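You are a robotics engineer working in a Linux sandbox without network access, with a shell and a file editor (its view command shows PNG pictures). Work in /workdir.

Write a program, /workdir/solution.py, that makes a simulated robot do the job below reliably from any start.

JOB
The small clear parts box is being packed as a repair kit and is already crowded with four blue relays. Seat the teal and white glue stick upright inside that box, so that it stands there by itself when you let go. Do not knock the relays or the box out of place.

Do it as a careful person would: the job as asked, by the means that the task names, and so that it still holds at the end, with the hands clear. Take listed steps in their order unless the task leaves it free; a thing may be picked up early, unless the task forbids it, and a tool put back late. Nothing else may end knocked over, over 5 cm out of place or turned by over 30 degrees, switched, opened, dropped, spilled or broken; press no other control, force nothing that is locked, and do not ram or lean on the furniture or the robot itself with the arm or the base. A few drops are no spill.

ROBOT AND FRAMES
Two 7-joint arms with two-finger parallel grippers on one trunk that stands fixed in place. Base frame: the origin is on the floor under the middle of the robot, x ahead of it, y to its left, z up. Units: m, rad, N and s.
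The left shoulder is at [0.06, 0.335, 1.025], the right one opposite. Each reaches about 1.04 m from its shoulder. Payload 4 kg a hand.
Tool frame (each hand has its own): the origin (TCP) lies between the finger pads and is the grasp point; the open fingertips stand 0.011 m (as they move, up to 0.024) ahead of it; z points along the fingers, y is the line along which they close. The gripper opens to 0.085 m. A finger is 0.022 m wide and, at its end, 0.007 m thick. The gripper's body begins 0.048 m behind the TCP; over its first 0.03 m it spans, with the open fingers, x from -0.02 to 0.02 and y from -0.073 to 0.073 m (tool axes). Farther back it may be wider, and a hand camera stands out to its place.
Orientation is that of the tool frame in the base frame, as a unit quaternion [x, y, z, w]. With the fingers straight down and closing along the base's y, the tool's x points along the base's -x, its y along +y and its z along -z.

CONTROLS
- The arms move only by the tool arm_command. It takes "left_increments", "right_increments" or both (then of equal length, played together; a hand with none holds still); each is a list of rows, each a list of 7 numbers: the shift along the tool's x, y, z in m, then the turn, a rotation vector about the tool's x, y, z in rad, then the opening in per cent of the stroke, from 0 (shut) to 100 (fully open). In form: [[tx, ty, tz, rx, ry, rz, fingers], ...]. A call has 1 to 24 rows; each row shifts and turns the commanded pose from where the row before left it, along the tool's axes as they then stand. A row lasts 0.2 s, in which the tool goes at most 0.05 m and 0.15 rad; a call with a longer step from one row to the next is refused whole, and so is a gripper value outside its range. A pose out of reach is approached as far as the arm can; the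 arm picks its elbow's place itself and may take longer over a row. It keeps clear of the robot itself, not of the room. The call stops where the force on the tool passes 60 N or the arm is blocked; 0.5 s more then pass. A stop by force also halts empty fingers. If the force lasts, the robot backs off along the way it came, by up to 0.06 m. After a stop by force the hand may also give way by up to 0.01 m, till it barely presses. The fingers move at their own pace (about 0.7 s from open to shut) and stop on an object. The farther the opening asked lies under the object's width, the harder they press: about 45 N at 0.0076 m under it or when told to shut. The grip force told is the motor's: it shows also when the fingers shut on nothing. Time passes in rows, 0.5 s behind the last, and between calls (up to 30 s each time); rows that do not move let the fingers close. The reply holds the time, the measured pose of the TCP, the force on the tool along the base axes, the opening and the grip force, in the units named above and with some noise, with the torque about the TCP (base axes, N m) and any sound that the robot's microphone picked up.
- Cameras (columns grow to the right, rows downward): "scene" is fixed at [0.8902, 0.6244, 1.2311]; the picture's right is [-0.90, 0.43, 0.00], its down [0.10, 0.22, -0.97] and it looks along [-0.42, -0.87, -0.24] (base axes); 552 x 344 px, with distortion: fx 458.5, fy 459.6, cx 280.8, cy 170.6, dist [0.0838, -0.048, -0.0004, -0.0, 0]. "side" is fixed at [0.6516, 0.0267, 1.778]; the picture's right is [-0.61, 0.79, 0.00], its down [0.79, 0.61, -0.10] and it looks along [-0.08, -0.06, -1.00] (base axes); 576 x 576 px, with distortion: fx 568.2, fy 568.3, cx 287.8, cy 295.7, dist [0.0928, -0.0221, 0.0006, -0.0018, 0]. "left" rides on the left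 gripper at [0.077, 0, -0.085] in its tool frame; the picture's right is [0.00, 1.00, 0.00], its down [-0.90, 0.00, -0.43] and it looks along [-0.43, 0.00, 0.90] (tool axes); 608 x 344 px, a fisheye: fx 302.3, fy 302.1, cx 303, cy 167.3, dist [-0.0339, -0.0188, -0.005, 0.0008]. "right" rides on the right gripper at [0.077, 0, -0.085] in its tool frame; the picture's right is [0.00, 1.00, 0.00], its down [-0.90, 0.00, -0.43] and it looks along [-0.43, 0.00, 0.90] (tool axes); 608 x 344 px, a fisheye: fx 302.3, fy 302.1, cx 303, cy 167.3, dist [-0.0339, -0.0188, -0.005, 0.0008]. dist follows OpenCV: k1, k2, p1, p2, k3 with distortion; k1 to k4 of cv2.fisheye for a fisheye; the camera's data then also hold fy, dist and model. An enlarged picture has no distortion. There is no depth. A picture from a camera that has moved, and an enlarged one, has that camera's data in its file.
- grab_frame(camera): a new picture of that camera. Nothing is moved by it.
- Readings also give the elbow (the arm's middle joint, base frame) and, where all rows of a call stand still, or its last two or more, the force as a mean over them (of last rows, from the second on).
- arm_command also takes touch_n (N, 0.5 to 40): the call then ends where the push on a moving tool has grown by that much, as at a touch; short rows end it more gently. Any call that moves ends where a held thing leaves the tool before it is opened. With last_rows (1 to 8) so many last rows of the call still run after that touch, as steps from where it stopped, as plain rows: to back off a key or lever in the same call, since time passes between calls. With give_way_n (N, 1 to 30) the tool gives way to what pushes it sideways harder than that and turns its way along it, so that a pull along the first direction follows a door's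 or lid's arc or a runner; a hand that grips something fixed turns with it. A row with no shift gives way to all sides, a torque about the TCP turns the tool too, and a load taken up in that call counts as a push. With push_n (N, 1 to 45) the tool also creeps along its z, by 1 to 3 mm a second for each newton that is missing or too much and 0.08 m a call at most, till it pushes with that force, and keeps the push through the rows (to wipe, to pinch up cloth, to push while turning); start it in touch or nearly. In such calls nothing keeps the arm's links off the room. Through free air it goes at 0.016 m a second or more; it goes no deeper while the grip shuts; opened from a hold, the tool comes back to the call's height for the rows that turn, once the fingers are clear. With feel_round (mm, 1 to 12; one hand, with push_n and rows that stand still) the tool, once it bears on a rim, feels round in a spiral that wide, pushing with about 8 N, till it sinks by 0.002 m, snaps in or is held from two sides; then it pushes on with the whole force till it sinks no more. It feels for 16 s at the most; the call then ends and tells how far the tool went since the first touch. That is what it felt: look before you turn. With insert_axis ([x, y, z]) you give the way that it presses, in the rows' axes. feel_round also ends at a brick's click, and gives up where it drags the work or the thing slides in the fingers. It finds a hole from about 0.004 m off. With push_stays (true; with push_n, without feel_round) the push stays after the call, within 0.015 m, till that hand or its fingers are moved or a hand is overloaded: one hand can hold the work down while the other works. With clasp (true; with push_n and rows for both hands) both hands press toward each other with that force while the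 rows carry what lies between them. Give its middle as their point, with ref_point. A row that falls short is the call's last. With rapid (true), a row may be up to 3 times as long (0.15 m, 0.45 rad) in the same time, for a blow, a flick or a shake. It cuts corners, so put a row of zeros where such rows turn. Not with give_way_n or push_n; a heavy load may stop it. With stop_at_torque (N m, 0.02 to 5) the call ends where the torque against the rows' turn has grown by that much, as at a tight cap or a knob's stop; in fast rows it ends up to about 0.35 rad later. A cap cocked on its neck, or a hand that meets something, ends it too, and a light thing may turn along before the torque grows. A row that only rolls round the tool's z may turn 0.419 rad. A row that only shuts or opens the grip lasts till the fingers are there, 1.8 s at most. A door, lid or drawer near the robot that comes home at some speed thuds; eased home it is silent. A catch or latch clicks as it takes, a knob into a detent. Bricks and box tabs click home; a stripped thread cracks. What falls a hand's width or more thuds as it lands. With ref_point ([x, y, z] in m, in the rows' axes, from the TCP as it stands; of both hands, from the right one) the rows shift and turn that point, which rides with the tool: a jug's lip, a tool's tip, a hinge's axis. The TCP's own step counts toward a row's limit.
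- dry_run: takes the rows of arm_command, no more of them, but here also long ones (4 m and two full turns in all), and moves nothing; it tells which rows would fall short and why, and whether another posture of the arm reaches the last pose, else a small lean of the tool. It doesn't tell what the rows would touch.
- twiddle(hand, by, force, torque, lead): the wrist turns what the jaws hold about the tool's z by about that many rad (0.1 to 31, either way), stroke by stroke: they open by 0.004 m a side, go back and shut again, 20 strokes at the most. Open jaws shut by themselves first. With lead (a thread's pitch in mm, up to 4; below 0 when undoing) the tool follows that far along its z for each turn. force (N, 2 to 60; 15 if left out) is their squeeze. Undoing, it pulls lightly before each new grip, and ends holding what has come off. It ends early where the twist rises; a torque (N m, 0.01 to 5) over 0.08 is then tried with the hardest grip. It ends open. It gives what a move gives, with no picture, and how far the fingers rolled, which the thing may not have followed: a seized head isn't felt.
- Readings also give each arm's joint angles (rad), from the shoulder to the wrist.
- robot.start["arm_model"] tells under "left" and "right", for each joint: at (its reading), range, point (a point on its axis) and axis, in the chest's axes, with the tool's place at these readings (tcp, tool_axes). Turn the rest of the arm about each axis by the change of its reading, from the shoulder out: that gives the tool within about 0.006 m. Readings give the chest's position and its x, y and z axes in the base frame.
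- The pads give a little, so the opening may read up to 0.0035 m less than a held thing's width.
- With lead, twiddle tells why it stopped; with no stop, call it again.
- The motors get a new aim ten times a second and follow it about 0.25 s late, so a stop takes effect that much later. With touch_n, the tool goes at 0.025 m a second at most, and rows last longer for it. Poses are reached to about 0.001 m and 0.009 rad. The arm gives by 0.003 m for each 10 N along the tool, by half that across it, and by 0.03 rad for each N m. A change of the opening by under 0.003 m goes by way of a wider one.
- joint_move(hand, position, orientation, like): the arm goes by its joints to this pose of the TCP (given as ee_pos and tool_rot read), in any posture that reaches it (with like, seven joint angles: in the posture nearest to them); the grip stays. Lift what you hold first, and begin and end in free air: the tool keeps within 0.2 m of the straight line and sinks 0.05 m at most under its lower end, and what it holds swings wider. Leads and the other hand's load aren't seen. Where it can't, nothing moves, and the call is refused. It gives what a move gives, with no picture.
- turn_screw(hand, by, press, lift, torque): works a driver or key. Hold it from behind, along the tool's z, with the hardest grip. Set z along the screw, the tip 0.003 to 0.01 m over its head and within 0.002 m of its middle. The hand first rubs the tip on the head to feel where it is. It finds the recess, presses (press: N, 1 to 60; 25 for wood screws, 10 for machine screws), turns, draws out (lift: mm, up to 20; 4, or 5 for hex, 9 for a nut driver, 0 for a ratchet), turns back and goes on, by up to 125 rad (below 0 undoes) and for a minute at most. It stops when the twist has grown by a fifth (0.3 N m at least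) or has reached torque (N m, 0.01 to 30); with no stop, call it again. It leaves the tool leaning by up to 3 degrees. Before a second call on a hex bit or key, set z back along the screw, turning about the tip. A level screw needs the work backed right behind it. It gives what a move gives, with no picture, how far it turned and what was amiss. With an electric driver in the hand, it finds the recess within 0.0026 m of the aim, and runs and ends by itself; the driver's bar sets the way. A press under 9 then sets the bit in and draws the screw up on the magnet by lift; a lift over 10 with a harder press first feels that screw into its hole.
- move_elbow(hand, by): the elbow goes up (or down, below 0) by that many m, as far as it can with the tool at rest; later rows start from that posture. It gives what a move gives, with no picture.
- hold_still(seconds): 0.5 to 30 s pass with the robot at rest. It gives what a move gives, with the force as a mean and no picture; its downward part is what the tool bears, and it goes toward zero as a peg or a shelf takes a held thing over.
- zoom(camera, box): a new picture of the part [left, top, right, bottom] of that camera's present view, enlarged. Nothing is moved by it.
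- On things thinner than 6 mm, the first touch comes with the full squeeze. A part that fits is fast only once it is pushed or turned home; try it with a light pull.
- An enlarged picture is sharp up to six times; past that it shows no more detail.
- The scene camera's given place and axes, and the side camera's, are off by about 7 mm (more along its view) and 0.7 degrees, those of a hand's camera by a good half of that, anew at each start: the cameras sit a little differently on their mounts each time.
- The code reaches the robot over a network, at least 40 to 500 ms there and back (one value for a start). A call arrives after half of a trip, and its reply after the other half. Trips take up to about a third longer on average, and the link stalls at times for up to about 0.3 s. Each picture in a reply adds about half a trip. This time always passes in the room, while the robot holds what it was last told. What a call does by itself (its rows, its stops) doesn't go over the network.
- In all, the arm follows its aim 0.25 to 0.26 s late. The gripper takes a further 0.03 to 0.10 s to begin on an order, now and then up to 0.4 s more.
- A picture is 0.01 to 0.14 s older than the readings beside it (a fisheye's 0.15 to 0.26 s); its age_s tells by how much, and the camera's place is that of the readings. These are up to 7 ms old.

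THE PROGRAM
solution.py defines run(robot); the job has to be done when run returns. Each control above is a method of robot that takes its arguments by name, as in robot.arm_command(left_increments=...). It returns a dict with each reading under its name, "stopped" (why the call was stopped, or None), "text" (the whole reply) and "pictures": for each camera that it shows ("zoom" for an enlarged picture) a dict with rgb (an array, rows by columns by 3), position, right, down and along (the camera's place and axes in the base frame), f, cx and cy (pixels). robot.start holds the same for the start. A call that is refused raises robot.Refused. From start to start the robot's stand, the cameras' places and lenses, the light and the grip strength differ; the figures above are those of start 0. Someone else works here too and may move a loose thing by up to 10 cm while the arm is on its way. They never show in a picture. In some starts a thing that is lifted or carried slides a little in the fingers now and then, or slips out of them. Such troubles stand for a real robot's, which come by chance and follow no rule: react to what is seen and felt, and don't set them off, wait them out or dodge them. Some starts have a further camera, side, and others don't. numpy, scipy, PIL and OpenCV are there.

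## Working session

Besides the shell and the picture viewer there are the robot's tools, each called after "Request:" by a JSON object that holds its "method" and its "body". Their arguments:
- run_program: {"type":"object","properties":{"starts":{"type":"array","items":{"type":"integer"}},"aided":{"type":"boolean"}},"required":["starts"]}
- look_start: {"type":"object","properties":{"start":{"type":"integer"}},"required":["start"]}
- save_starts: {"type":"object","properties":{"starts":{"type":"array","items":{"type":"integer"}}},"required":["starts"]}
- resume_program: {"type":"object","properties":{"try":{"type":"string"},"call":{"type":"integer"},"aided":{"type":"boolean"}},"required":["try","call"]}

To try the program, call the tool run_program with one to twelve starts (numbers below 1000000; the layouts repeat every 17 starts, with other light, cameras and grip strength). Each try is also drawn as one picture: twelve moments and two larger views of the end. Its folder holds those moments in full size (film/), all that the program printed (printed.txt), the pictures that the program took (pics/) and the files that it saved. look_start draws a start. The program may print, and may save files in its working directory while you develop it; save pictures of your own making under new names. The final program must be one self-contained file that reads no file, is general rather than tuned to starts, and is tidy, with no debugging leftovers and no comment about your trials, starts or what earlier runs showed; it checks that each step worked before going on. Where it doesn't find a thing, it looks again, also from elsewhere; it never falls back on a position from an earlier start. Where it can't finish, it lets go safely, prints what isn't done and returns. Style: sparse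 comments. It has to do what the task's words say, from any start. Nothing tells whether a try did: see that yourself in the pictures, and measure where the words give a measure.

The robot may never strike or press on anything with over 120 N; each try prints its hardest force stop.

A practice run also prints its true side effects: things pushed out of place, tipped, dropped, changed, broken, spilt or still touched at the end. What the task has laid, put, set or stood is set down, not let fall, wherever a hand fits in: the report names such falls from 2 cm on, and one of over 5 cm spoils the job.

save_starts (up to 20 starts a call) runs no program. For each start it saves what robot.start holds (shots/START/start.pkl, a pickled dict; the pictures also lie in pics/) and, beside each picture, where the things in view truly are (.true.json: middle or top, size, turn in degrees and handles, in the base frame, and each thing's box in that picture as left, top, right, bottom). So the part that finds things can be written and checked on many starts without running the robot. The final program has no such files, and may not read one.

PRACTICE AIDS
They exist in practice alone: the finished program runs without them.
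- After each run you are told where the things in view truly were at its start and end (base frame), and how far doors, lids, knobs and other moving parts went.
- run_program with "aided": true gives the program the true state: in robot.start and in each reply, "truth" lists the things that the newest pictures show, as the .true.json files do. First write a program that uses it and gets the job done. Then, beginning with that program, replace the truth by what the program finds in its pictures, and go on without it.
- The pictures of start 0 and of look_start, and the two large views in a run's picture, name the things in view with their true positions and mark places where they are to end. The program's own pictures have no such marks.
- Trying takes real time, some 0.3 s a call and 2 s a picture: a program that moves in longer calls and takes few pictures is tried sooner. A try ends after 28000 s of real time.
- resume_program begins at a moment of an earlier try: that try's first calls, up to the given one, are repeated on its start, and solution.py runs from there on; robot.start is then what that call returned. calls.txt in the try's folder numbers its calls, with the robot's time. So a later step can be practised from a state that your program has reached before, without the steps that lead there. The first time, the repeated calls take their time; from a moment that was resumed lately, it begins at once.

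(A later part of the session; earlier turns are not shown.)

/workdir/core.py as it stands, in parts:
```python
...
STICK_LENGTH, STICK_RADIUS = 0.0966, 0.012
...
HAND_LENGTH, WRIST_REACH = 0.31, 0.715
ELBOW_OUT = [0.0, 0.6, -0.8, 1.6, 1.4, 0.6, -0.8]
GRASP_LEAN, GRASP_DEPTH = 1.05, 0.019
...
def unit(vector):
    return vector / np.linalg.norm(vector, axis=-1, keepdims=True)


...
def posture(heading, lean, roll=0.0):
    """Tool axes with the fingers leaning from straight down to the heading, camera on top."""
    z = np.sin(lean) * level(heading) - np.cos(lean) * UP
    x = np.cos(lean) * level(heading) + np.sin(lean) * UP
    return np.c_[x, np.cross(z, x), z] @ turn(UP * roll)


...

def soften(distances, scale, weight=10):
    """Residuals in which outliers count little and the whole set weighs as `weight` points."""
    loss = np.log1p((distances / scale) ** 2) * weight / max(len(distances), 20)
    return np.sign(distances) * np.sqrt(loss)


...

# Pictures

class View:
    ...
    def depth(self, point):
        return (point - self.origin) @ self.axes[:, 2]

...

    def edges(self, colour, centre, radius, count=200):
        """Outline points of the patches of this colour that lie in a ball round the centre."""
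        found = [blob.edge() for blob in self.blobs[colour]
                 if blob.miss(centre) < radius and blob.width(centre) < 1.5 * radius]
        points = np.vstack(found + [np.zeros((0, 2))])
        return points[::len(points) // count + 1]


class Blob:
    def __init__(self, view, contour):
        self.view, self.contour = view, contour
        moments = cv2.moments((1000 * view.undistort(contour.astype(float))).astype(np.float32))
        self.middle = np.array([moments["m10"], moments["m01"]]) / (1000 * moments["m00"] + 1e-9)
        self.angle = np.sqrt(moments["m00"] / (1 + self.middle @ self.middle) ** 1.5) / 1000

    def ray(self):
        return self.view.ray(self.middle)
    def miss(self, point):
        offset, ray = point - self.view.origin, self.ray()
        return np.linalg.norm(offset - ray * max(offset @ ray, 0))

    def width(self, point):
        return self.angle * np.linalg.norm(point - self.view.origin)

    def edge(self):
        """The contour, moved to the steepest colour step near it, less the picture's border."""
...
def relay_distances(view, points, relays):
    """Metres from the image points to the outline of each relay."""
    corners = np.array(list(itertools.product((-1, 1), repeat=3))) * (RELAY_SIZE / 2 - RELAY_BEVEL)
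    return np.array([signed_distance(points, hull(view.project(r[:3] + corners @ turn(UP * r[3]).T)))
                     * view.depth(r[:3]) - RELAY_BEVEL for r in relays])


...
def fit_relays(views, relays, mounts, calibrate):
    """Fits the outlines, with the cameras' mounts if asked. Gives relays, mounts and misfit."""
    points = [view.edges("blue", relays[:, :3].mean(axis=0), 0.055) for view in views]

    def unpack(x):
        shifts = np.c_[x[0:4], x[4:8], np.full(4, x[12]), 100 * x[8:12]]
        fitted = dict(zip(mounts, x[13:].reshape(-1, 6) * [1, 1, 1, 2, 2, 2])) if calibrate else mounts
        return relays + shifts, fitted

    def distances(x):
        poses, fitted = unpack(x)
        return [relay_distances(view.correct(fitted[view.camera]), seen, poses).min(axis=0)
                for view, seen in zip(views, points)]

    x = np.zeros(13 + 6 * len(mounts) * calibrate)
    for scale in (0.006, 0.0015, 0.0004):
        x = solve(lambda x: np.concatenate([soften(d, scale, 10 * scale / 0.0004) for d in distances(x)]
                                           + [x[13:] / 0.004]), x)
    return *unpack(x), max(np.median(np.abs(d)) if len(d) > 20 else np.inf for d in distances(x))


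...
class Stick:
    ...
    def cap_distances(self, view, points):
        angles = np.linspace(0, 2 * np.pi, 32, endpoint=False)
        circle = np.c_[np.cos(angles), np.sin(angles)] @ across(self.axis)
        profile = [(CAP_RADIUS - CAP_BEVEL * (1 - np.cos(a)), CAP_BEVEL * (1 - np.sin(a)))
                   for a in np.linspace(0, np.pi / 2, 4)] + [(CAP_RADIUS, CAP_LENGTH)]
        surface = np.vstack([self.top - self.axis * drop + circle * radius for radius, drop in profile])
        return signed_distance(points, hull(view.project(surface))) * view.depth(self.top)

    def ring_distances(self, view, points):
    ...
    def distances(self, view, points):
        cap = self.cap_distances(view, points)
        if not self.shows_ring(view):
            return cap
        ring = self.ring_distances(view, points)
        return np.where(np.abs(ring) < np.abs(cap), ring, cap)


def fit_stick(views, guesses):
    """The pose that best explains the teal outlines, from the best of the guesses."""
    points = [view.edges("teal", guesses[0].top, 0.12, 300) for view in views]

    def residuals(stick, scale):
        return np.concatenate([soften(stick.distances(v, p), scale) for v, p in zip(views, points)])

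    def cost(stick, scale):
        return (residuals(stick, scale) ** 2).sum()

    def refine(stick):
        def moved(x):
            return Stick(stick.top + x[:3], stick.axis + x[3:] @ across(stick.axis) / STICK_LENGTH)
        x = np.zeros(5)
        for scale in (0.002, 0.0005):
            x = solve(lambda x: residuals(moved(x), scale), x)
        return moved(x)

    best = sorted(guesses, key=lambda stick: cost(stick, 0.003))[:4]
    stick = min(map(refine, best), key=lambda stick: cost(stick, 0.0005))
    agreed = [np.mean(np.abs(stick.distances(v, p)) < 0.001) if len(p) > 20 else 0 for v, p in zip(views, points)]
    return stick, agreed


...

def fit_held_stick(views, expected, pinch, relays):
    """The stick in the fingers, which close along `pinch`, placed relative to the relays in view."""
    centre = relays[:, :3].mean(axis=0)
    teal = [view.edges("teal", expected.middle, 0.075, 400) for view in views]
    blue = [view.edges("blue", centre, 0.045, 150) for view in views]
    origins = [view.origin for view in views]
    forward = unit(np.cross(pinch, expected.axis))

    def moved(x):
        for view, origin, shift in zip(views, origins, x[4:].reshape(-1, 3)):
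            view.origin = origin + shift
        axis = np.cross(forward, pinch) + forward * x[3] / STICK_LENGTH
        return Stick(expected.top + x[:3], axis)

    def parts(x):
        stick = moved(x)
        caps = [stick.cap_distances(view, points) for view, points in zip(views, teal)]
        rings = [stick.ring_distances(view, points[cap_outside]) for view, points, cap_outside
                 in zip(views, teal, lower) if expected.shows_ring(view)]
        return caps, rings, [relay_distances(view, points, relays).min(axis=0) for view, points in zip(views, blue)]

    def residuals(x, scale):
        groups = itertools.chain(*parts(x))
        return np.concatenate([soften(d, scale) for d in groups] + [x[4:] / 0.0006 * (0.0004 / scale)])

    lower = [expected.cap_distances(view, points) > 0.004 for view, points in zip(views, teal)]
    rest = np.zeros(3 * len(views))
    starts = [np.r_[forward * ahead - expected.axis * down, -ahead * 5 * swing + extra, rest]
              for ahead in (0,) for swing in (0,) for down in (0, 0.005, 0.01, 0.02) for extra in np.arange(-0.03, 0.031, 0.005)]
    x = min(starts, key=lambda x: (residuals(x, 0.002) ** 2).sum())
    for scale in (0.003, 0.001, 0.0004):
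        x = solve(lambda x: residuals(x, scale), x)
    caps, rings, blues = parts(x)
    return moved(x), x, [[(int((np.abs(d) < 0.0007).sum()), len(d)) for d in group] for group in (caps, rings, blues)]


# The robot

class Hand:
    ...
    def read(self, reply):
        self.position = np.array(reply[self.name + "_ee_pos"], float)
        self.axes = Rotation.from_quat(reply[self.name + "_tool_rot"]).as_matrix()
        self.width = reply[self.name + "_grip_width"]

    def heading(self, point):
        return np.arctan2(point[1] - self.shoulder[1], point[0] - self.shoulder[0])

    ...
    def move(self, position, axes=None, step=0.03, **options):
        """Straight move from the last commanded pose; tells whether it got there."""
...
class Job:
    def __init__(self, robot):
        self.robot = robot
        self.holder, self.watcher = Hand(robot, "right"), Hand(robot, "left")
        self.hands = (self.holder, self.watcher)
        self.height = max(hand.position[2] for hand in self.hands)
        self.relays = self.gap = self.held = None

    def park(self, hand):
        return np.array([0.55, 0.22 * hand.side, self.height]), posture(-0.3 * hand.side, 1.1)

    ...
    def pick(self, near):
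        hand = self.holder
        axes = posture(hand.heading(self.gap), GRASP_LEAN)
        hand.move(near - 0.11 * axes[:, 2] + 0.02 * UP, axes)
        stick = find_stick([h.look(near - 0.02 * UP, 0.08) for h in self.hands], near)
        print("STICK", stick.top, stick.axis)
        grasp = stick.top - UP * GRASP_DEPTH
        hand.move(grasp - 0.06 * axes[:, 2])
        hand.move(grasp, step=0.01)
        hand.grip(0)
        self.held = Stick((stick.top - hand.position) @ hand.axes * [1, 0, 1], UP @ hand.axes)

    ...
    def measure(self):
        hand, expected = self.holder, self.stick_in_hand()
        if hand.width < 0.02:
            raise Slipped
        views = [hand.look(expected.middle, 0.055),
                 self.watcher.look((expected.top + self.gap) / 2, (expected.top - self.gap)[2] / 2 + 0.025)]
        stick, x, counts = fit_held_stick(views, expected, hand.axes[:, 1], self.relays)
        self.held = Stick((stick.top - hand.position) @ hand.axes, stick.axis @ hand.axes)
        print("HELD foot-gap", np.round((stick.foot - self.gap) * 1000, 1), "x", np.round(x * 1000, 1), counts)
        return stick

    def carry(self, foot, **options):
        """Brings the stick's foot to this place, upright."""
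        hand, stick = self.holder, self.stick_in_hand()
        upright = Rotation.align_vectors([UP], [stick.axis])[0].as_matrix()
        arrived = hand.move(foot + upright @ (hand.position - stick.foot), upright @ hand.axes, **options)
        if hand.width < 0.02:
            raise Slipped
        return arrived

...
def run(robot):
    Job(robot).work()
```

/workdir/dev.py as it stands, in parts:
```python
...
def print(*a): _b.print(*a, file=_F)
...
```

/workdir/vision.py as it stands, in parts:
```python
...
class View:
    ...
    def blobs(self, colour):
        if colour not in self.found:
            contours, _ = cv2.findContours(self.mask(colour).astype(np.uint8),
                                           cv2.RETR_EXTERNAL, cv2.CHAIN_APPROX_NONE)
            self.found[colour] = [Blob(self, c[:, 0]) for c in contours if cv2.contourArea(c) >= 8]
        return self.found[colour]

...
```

```bash
cd /workdir; cat runs/006_start4/dev.txt | cut -c1-200; grep -E "^[A-Za-z]|arm_c" runs/006_start6/dev.txt | cut -c1-200
```

```text
  1 t=13.3 joint_move right [0.55, -0.2202, 1.1801] w=0.0853 j=[-0.433, -0.155, -0.463, 2.096, 1.868, -0.29, -1.813]  
  3 t=28.1 joint_move left [0.5501, 0.2201, 1.18] w=0.085 j=[-0.433, -0.154, -0.463, 2.094, 1.868, -0.291, -1.813]  
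  5 grab_frame scene [('glue ', [0.75, 0.02, 0.908], 0), ('clear', [0.87, -0.005, 0.885], 0)]
  6 grab_frame side [('glue ', [0.75, 0.02, 0.908], 0), ('clear', [0.87, -0.005, 0.885], 0)]
  7 grab_frame right [('glue ', [0.75, 0.02, 0.908], 0), ('clear', [0.87, -0.005, 0.885], 0)]
  8 grab_frame left [('glue ', [0.75, 0.02, 0.908], 0), ('clear', [0.87, -0.005, 0.885], 0)]
SPOT [array([ 0.86072497, -0.00605401,  0.87995038]), array([ 0.85320152, -0.00867159,  0.88877306])] [array([0.7435546 , 0.01921377, 0.94489198])]
  9 t=33.9 arm_command right [0.7066, -0.0673, 1.082] w=0.0853 j=[0.443, 0.422, 0.084, 1.838, 0.119, -0.267, -0.133]  
  11 zoom right [('glue ', [0.75, 0.02, 0.908], 0), ('clear', [0.87, -0.005, 0.885], 0)]
  12 t=37.7 arm_command right [0.7758, -0.0228, 1.0364] w=0.0853 j=[-0.159, 0.853, -0.915, 1.283, 0.773, 0.419, 0.365]  
  14 zoom right [('glue ', [0.75, 0.02, 0.908], 0), ('clear', [0.87, -0.005, 0.885], 0)]
  15 t=42.2 arm_command right [0.7937, -0.0626, 1.0359] w=0.0853 j=[0.485, 0.654, 0.124, 1.346, 0.38, 0.281, -1.051]  
  17 zoom right [('glue ', [0.75, 0.02, 0.908], 0), ('clear', [0.87, -0.005, 0.885], 0)]
  18 t=45.7 arm_command right [0.8246, -0.0214, 1.0428] w=0.0853 j=[0.22, 0.77, -0.328, 1.14, 0.531, 0.391, -0.361]  
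  20 zoom right [('glue ', [0.75, 0.02, 0.908], 0), ('clear', [0.87, -0.005, 0.885], 0)]
  21 t=51.7 arm_command right [0.551, -0.2206, 1.1793] w=0.0853 j=[-1.941, 0.22, -2.197, 2.091, 0.593, 0.094, -0.419]  
  23 t=56.9 arm_command left [0.7096, 0.0585, 1.0773] w=0.085 j=[0.428, 0.442, 0.056, 1.829, 0.126, -0.284, -0.133]  
  25 zoom left [('glue ', [0.75, 0.02, 0.908], 0), ('clear', [0.87, -0.005, 0.885], 0)]
  26 t=60.6 arm_command left [0.7782, 0.0105, 1.0343] w=0.085 j=[-0.133, 0.866, -0.902, 1.262, 0.761, 0.414, 0.382]  
  28 zoom left [('glue ', [0.75, 0.02, 0.908], 0), ('clear', [0.87, -0.005, 0.885], 0)]
  29 t=65.3 arm_command left [0.7964, 0.0491, 1.035] w=0.085 j=[0.525, 0.674, 0.166, 1.311, 0.29, 0.297, -0.979]  
  31 zoom left [('glue ', [0.75, 0.02, 0.908], 0), ('clear', [0.87, -0.005, 0.885], 0)]
  32 t=68.7 arm_command left [0.8253, 0.0083, 1.0419] w=0.085 j=[0.264, 0.777, -0.276, 1.119, 0.454, 0.387, -0.305]  
  34 zoom left [('glue ', [0.75, 0.02, 0.908], 0), ('clear', [0.87, -0.005, 0.885], 0)]
  35 t=72.5 arm_command left [0.804, 0.1668, 1.0171] w=0.085 j=[-0.449, 1.319, -1.44, 0.754, 0.391, 1.094, 1.143]  
  37 zoom left [('glue ', [0.75, 0.02, 0.908], 0), ('clear', [0.87, -0.005, 0.885], 0)]
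SURVEY 0.0002206362199557065 [ 0.86737049 -0.00437601  0.86257937] 0.014900093617525825
  38 grab_frame scene [('glue ', [0.75, 0.02, 0.908], 0), ('clear', [0.87, -0.005, 0.885], 0)]
  39 grab_frame side [('glue ', [0.75, 0.02, 0.908], 0), ('clear', [0.87, -0.005, 0.885], 0)]
  40 grab_frame right [('glue ', [0.75, 0.02, 0.908], 0), ('clear', [0.87, -0.005, 0.885], 0)]
  41 grab_frame left [('glue ', [0.75, 0.02, 0.908], 0), ('clear', [0.87, -0.005, 0.885], 0)]
SPOT [array([0.74441217, 0.01832938, 0.94139142])]
  42 t=80.8 arm_command right [0.6568, -0.0183, 1.0158] w=0.0853 j=[0.45, 0.48, -0.127, 1.911, -0.572, -0.349, 0.511]  
  44 zoom right [('glue ', [0.75, 0.02, 0.908], 0), ('clear', [0.87, -0.005, 0.885], 0)]
  45 zoom left [('glue ', [0.75, 0.02, 0.908], 0), ('clear', [0.87, -0.005, 0.885], 0)]
STICK [0.74949073 0.01967481 0.95740801] [-0.00339096  0.01116525  0.99993192]
  46 t=84.3 arm_command right [0.701, -0.0006, 0.9685] w=0.0853 j=[0.421, 0.649, -0.157, 1.796, -0.504, -0.398, 0.476]  
  48 t=87.5 arm_command right [0.749, 0.0198, 0.9376] w=0.0853 j=[0.431, 0.785, -0.131, 1.625, -0.496, -0.36, 0.485]  
  50 t=90.4 arm_command right [0.7489, 0.0194, 0.9378] w=0.0242 j=[0.417, 0.785, -0.145, 1.627, -0.476, -0.36, 0.48]  
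  52 t=93.5 arm_command right [0.749, 0.0192, 1.0086] w=0.0242 j=[0.513, 0.661, 0.009, 1.578, -0.592, -0.169, 0.527]  
  54 t=97.3 arm_command right [0.8685, -0.0054, 1.0094] w=0.0242 j=[0.403, 0.86, 0.059, 1.155, -0.548, 0.091, 0.525]  
  56 zoom right [('glue ', [0.869, -0.005, 0.98], 0), ('clear', [0.87, -0.005, 0.885], 0)]
  57 zoom left [('glue ', [0.869, -0.005, 0.98], 0), ('clear', [0.87, -0.005, 0.885], 0)]
HELD foot-gap [ 1.2 -0.8 70. ] x [-0. -0.  0.  0.  0. -0.  0. -0.  0. -0.] [[(146, 284), (105, 269)], [(56, 104)], [(99, 123), (106, 127)]]
  58 t=102.5 arm_command right [0.8688, -0.0041, 0.9579] w=0.0242 j=[0.347, 0.929, -0.063, 1.197, -0.51, -0.038, 0.562]  
  60 zoom right [('glue ', [0.87, -0.004, 0.929], 0), ('clear', [0.87, -0.005, 0.885], 0)]
  61 zoom left [('glue ', [0.87, -0.004, 0.929], 0), ('clear', [0.87, -0.005, 0.885], 0)]
HELD foot-gap [ 1.8  0.3 18.5] x [-0. -0.  0.  0.  0. -0.  0. -0.  0. -0.] [[(142, 275), (110, 280)], [(55, 121)], [(89, 124), (87, 135)]]
  62 t=105.3 arm_command right [0.8687, -0.0039, 0.9579] w=0.0242 j=[0.347, 0.929, -0.063, 1.197, -0.51, -0.037, 0.56]  
  64 zoom right [('glue ', [0.87, -0.004, 0.929], 0), ('clear', [0.87, -0.005, 0.885], 0)]
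  65 zoom left [('glue ', [0.87, -0.004, 0.929], 0), ('clear', [0.87, -0.005, 0.885], 0)]
HELD foot-gap [ 1.8  0.3 18.4] x [-0. -0.  0.  0.  0. -0.  0. -0.  0. -0.] [[(140, 274), (110, 279)], [(48, 120)], [(86, 123), (82, 132)]]
  66 t=108.1 arm_command right [0.8687, -0.0039, 0.958] w=0.0242 j=[0.347, 0.929, -0.063, 1.197, -0.51, -0.037, 0.56]  
  68 zoom right [('glue ', [0.87, -0.004, 0.929], 0), ('clear', [0.87, -0.005, 0.885], 0)]
  69 zoom left [('glue ', [0.87, -0.004, 0.929], 0), ('clear', [0.87, -0.005, 0.885], 0)]
HELD foot-gap [ 1.8  0.3 18.4] x [-0. -0.  0.  0.  0. -0.  0. -0.  0. -0.] [[(142, 274), (110, 279)], [(50, 120)], [(88, 123), (80, 133)]]
  70 t=113.4 arm_command right [0.868, -0.0044, 0.9394] w=0.0242 j=[0.326, 0.955, -0.105, 1.211, -0.485, -0.082, 0.567] stopped in row 13 (right hand): the force on the tool changed by as much as was 
  72 zoom right [('glue ', [0.869, -0.005, 0.91], 0), ('clear', [0.87, -0.005, 0.885], 0)]
  73 zoom left [('glue ', [0.869, -0.005, 0.91], 0), ('clear', [0.87, -0.005, 0.885], 0)]
HELD foot-gap [ 1.6 -0.8 -0.1] x [-0. -0.  0.  0.  0. -0.  0. -0.  0. -0.] [[(139, 277), (122, 339)], [(63, 160)], [(83, 145), (88, 142)]]
  74 t=116.5 arm_command right [0.8681, -0.0045, 0.9394] w=0.0431 j=[0.321, 0.956, -0.112, 1.211, -0.483, -0.08, 0.565]  
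  76 t=120.5 arm_command right [0.7955, -0.0344, 0.9847] w=0.0431 j=[0.25, 0.747, -0.209, 1.518, -0.438, -0.182, 0.548]  
  78 zoom right [('glue ', [0.869, -0.004, 0.91], 0), ('clear', [0.87, -0.005, 0.885], 0)]
  79 zoom left [('glue ', [0.869, -0.004, 0.91], 0), ('clear', [0.87, -0.005, 0.885], 0)]
END [ 1.5 -1.2  0.5] 0.017634135775619144
  80 t=127.4 arm_command right [0.5462, -0.2203, 1.1797] w=0.0431 j=[-2.037, 0.216, -2.269, 2.1, 0.216, 0.089, -0.042]  
  82 t=132.2 arm_command left [0.551, 0.2206, 1.1794] w=0.085 j=[-2.061, 0.194, -2.276, 2.089, 0.023, 0.087, 0.147]  
cpu 5
SPOT [array([ 0.76539227, -0.00529261,  0.87403234]), array([0.76374091, 0.01744121, 0.91202917])] [array([0.64783553, 0.01977784, 0.93867575])]
  9 t=28.9 arm_command right [0.6152, -0.0745, 1.0759] w=0.0852 j=[0.248, 0.283, -0.218, 2.107, -0.117, -0.396, 0.15]  
  12 t=32.6 arm_command right [0.6825, -0.0254, 1.0319] w=0.0852 j=[-0.197, 0.642, -0.817, 1.63, 0.639, 0.195, 0.367]  
  15 t=37.5 arm_command right [0.7009, -0.0621, 1.0307] w=0.0852 j=[0.777, 0.501, 0.442, 1.693, -0.175, 0.099, -0.579]  
  18 t=40.8 arm_command right [0.7304, -0.0216, 1.0354] w=0.0852 j=[0.389, 0.559, -0.056, 1.524, 0.106, 0.164, -0.084]  
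  21 t=45.7 arm_command right [0.5506, -0.2195, 1.1345] w=0.0852 j=[-0.602, -0.089, -0.656, 2.204, 1.232, -0.26, -1.155]  
  23 t=50.3 arm_command left [0.6181, 0.0677, 1.0732] w=0.0856 j=[0.243, 0.297, -0.23, 2.091, -0.112, -0.389, 0.162]  
  26 t=54.6 arm_command left [0.6828, 0.0163, 1.0304] w=0.0856 j=[-0.182, 0.656, -0.817, 1.613, 0.614, 0.202, 0.396]  
  29 t=59.2 arm_command left [0.702, 0.0526, 1.03] w=0.0856 j=[0.784, 0.511, 0.44, 1.677, -0.188, 0.106, -0.569]  
  32 t=62.6 arm_command left [0.7302, 0.0121, 1.0345] w=0.0856 j=[0.405, 0.565, -0.049, 1.518, 0.096, 0.154, -0.073]  
  35 t=66.4 arm_command left [0.7069, 0.1683, 1.0123] w=0.0856 j=[-0.689, 1.194, -1.361, 1.281, 0.239, 0.806, 1.134]  
SURVEY 0.0001939248910683871 [ 0.768029   -0.00375886  0.86135184] 0.014842422299972763
SPOT [array([0.64852023, 0.02229862, 0.93315988])]
  42 t=73.5 arm_command right [0.5632, -0.0171, 1.0079] w=0.0852 j=[0.216, 0.424, -0.569, 2.159, -0.714, -0.599, 0.67]  
STICK [0.65060219 0.02030611 0.95692102] [6.17901080e-04 1.40955393e-02 9.99900462e-01]
  46 t=77.1 arm_command right [0.6023, -0.0, 0.968] w=0.0852 j=[0.227, 0.588, -0.546, 2.072, -0.618, -0.654, 0.653]  
  48 t=80.3 arm_command right [0.6514, 0.0214, 0.9373] w=0.0852 j=[0.255, 0.724, -0.501, 1.918, -0.581, -0.634, 0.677]  
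  50 t=83.1 arm_command right [0.651, 0.0208, 0.9372] w=0.0245 j=[0.253, 0.724, -0.501, 1.922, -0.578, -0.635, 0.675]  
  52 t=86.2 arm_command right [0.6507, 0.0206, 1.0087] w=0.0245 j=[0.307, 0.553, -0.41, 1.866, -0.763, -0.435, 0.792]  
  54 t=90.0 arm_command right [0.7684, -0.0038, 1.0072] w=0.0245 j=[0.237, 0.702, -0.309, 1.545, -0.74, -0.192, 0.885]  
HELD foot-gap [-0.6 -0.4 68.9] x [-0.  0. -0.  0. -0. -0. -0. -0. -0.  0.] [[(223, 361), (58, 249)], [(58, 85)], [(70, 129), (98, 125)]]
  58 t=95.2 arm_command right [0.7687, -0.0033, 0.9566] w=0.0245 j=[0.152, 0.813, -0.461, 1.581, -0.621, -0.34, 0.862]  
HELD foot-gap [ 0.2  0.3 18.2] x [-0.  0. -0.  0. -0. -0. -0.  0. -0.  0.] [[(225, 341), (89, 266)], [(76, 112)], [(36, 125), (83, 127)]]
  62 t=100.1 arm_command right [0.7687, -0.003, 0.9391] w=0.0245 j=[0.138, 0.852, -0.485, 1.592, -0.574, -0.382, 0.84] stopped in row 12 (right hand): the force on the tool changed by as much as was a
HELD foot-gap [0.1 0.7 0.9] x [-0.  0. -0.  0. -0. -0. -0. -0. -0.  0.] [[(235, 334), (97, 279)], [(73, 110)], [(34, 137), (85, 150)]]
  66 t=103.3 arm_command right [0.7686, -0.0028, 0.9391] w=0.0434 j=[0.14, 0.852, -0.485, 1.592, -0.574, -0.38, 0.84]  
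  68 t=107.3 arm_command right [0.6986, -0.0359, 0.9836] w=0.0434 j=[0.054, 0.658, -0.552, 1.841, -0.548, -0.424, 0.761]  
END [-0.6  0.1  0.4] 0.007543375479900959
  72 t=113.1 arm_command right [0.552, -0.2208, 1.1343] w=0.0434 j=[-1.696, 0.178, -1.915, 2.194, -0.045, -0.082, 0.23]  
  74 t=117.8 arm_command left [0.5482, 0.2211, 1.1372] w=0.0856 j=[-1.765, 0.185, -1.991, 2.199, -0.26, -0.079, 0.436]  
cpu 5
```

```bash
cd /workdir; python3 - <<'E'
s=open('core.py').read()
def rep(a,b):
    global s
    assert s.count(a)==1,(a,s.count(a)); s=s.replace(a,b)
def between(a,b,new):
    global s
    i=s.index(a); j=s.index(b,i); s=s[:i]+new+s[j:]
between('def soften(','# Pictures','''def soften(distances, scale):
    """Residuals in which distances beyond the scale count little."""
    return np.sign(distances) * np.sqrt(0.1 * np.log1p((distances / scale) ** 2))


def solve(residuals, start):
    step = least_squares(lambda x: residuals(start + x), 0 * start, x_scale=0.001, max_nfev=15, ftol=1e-4)
    return start + step.x


''')
between('    def edges(self','class Blob','''    def edges(self, colour, centre, radius):
        """Points, about 0.6 mm apart, on the outlines of this colour in a ball round the centre."""
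        found = [blob.edge() for blob in self.blobs[colour]
                 if blob.miss(centre) < radius and blob.width(centre) < 1.5 * radius]
        stride = round(0.00055 * self.picture["f"] / max(self.depth(centre), 0.05))
        return np.vstack(found + [np.zeros((0, 2))])[::max(stride, 1)]


''')
rep('soften(d, scale, 10 * scale / 0.0004)','soften(d, scale)')
rep('''+ [x[13:] / 0.004]), x)''','''+ [x[13:] / 0.004 * np.sqrt(0.0004 / scale)]), x)''')
rep('guesses[0].top, 0.12, 300)','guesses[0].top, 0.12)')
between('def fit_held_stick','# The robot','''def fit_held_stick(views, expected, pinch, relays):
    """The stick in fingers that close along `pinch`, placed relative to the relays in the same views.

    Each camera may shift a little, which takes up what its calibration has left over.
    """
    origins = [view.origin for view in views]
    forward = unit(np.cross(pinch, expected.axis))
    teal = [view.edges("teal", expected.middle, 0.075) for view in views]
    blue = [view.edges("blue", relays[:, :3].mean(axis=0), 0.045) for view in views]

    def pose(x):
        for view, origin, shift in zip(views, origins, x[4:].reshape(-1, 3)):
            view.origin = origin + shift
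        return Stick(expected.top + x[:3], np.cross(forward, pinch) + forward * x[3] / STICK_LENGTH)

    def residuals(x, scale):
        stick = pose(x)
        groups = [stick.distances(view, points) for view, points in zip(views, teal)]
        groups += [relay_distances(view, points, relays).min(axis=0) for view, points in zip(views, blue)]
        return np.append(soften(np.concatenate(groups), scale), x[4:] / 0.0007 * 0.0004 / scale)

    x = solve(lambda x: residuals(x, 0.003), np.zeros(4 + 3 * len(views)))
    swings = [np.r_[x[:3], swing, x[4:]] for swing in np.arange(-0.06, 0.06, 0.003)]
    x = min(swings, key=lambda x: np.sum(residuals(x, 0.002) ** 2))
    for scale in (0.001, 0.0004):
        x = solve(lambda x: residuals(x, scale), x)
    stick = pose(x)
    counts = [[int(np.sum(np.abs(stick.cap_distances(v, p)) < 0.0007)) for v, p in zip(views, teal)],
              int(np.sum(np.abs(stick.ring_distances(views[1], teal[1])) < 0.0007)),
              [np.sum(np.abs(relay_distances(v, p, relays)) < 0.0007, axis=1).tolist() for v, p in zip(views, blue)],
              [int(np.sum(relay_distances(v, p, relays).min(axis=0) > 0.0015)) for v, p in zip(views, blue)]]
    return stick, x, counts


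''')
rep('ELBOW_OUT = [0.0, 0.6, -0.8, 1.6, 1.4, 0.6, -0.8]','ELBOW_OUT = [0.2, 0.4, -0.2, 1.9, 0.0, 0.0, 0.0]')
rep('np.array([0.55, 0.22 * hand.side, self.height]), posture(-0.3 * hand.side, 1.1)','np.array([0.6, 0.22 * hand.side, self.height]), posture(-0.3 * hand.side, 1.0)')
rep('axes = posture(hand.heading(self.gap), GRASP_LEAN)','axes = posture(hand.heading(self.gap) - 0.35, GRASP_LEAN)')
rep('''        arrived = hand.move(foot + upright @ (hand.position - stick.foot), upright''','''        arrived = hand.move(foot + upright @ (hand.position - stick.foot) - self.drift, upright''')
rep('''        if hand.width < 0.02:
            raise Slipped
        return arrived''','''        if hand.width < 0.02:
            raise Slipped
        if arrived:
            self.drift += 0.5 * (hand.position - hand.aim[0] - self.drift)
            print("ERR", np.round((hand.position - hand.aim[0]) * 1000, 1))
        return arrived''')
rep('self.relays = self.gap = self.held = None','self.relays = self.gap = self.held = None\n        self.drift = np.zeros(3)')
open('core.py','w').write(s)
E
cat > replay.py <<'E'
import sys,pickle,numpy as np,core
class Replay:
    class Refused(Exception): pass
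    def __init__(s,d): s.start,s.log=pickle.load(open(d+'/log.pkl','rb')); s.i=0
    def __getattr__(s,name):
        def g(**k):
            while s.log[s.i][0]!=name: s.i+=1
            s.i+=1; return s.log[s.i-1][2]
        return g
if __name__=='__main__': core.run(Replay(sys.argv[1]))
E
export OMP_NUM_THREADS=1; time python3 replay.py runs/006_start4 2>&1 | grep -v ERR| cut -c1-250;  python3 replay.py runs/006_start6 2>&1 | grep -v ERR| cut -c1-250; cat core.py dev.py > solution.py
```

```text
SPOT [array([ 0.86072497, -0.00605401,  0.87995038]), array([ 0.85320152, -0.00867159,  0.88877306])] [array([0.7435546 , 0.01921377, 0.94489198])]
SURVEY 0.0001822846869186295 [ 0.86744964 -0.00437171  0.8624716 ] 0.014853049564429784
SPOT [array([0.74451504, 0.0183076 , 0.9411246 ])]
STICK [0.74969146 0.01991469 0.95691493] [-0.00446706  0.01622467  0.99985839]
HELD foot-gap [ 0.9 -0.6 69.7] x [-0.6 -0.   0.   0.2 -0.1 -0.3  0.4 -0.3  0.4  0. ] [[146, 105], 63, [[99, 101, 14, 41], [119, 119, 89, 139]], [0, 0]]
HELD foot-gap [ 1.5  0.3 18.5] x [ 0.1 -0.2  0.4 -0.   0.1 -0.4  0.5 -0.3  0.4  0.2] [[150, 110], 83, [[118, 99, 4, 9], [84, 65, 77, 74]], [0, 0]]
HELD foot-gap [ 1.5  0.3 18.5] x [-0.   0.   0.1  0.   0.1 -0.5  0.5 -0.3  0.5  0.2] [[150, 111], 84, [[117, 107, 5, 9], [85, 67, 64, 75]], [0, 0]]
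HELD foot-gap [ 1.6  0.3 18.5] x [ 0.  -0.  -0.   0.   0.1 -0.5  0.5 -0.3  0.5  0.2] [[148, 111], 83, [[117, 102, 4, 9], [84, 63, 66, 74]], [0, 0]]
HELD foot-gap [ 1.5 -0.9  0.2] x [ 0.1 -0.1  0.2  0.   0.2 -0.6  0.5 -0.2  0.4  0.4] [[149, 125], 98, [[105, 104, 0, 6], [97, 79, 89, 87]], [78, 13]]
END [ 1.5 -1.3  0.2] 0.02119543384966661
SPOT [array([ 0.76539227, -0.00529261,  0.87403234]), array([0.76374091, 0.01744121, 0.91202917])] [array([0.64783553, 0.01977784, 0.93867575])]
SURVEY 0.00023294028843426676 [ 0.76799617 -0.00375809  0.86145713] 0.014861373456709747
SPOT [array([0.64841127, 0.02231163, 0.93318991])]
STICK [0.6504489  0.02041259 0.95701289] [-3.69840444e-05  1.57941951e-02  9.99875263e-01]
HELD foot-gap [-1.  -0.6 68.5] x [-0.   0.  -0.4 -0.3 -0.1 -0.5  0.2 -0.3  0.5  0.5] [[213, 201], 115, [[182, 184, 17, 11], [107, 115, 110, 74]], [1, 0]]
HELD foot-gap [-0.6  0.2 17.8] x [-0.4  0.   0.1  0.  -0.5 -0.1 -0.1 -0.2  0.2  0.3] [[221, 103], 79, [[87, 100, 4, 0], [46, 78, 57, 66]], [0, 0]]
HELD foot-gap [-0.5  0.4  0.5] x [ 0.1 -0.2  0.   0.1 -0.5 -0.3  0.1 -0.2  0.2  0.4] [[236, 115], 73, [[87, 100, 0, 0], [57, 87, 58, 83]], [30, 0]]
END [-0.6  0.2  0.5] 0.007292214466434076
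real	0m6.726s
user	0m6.229s
sys	0m0.344s
```

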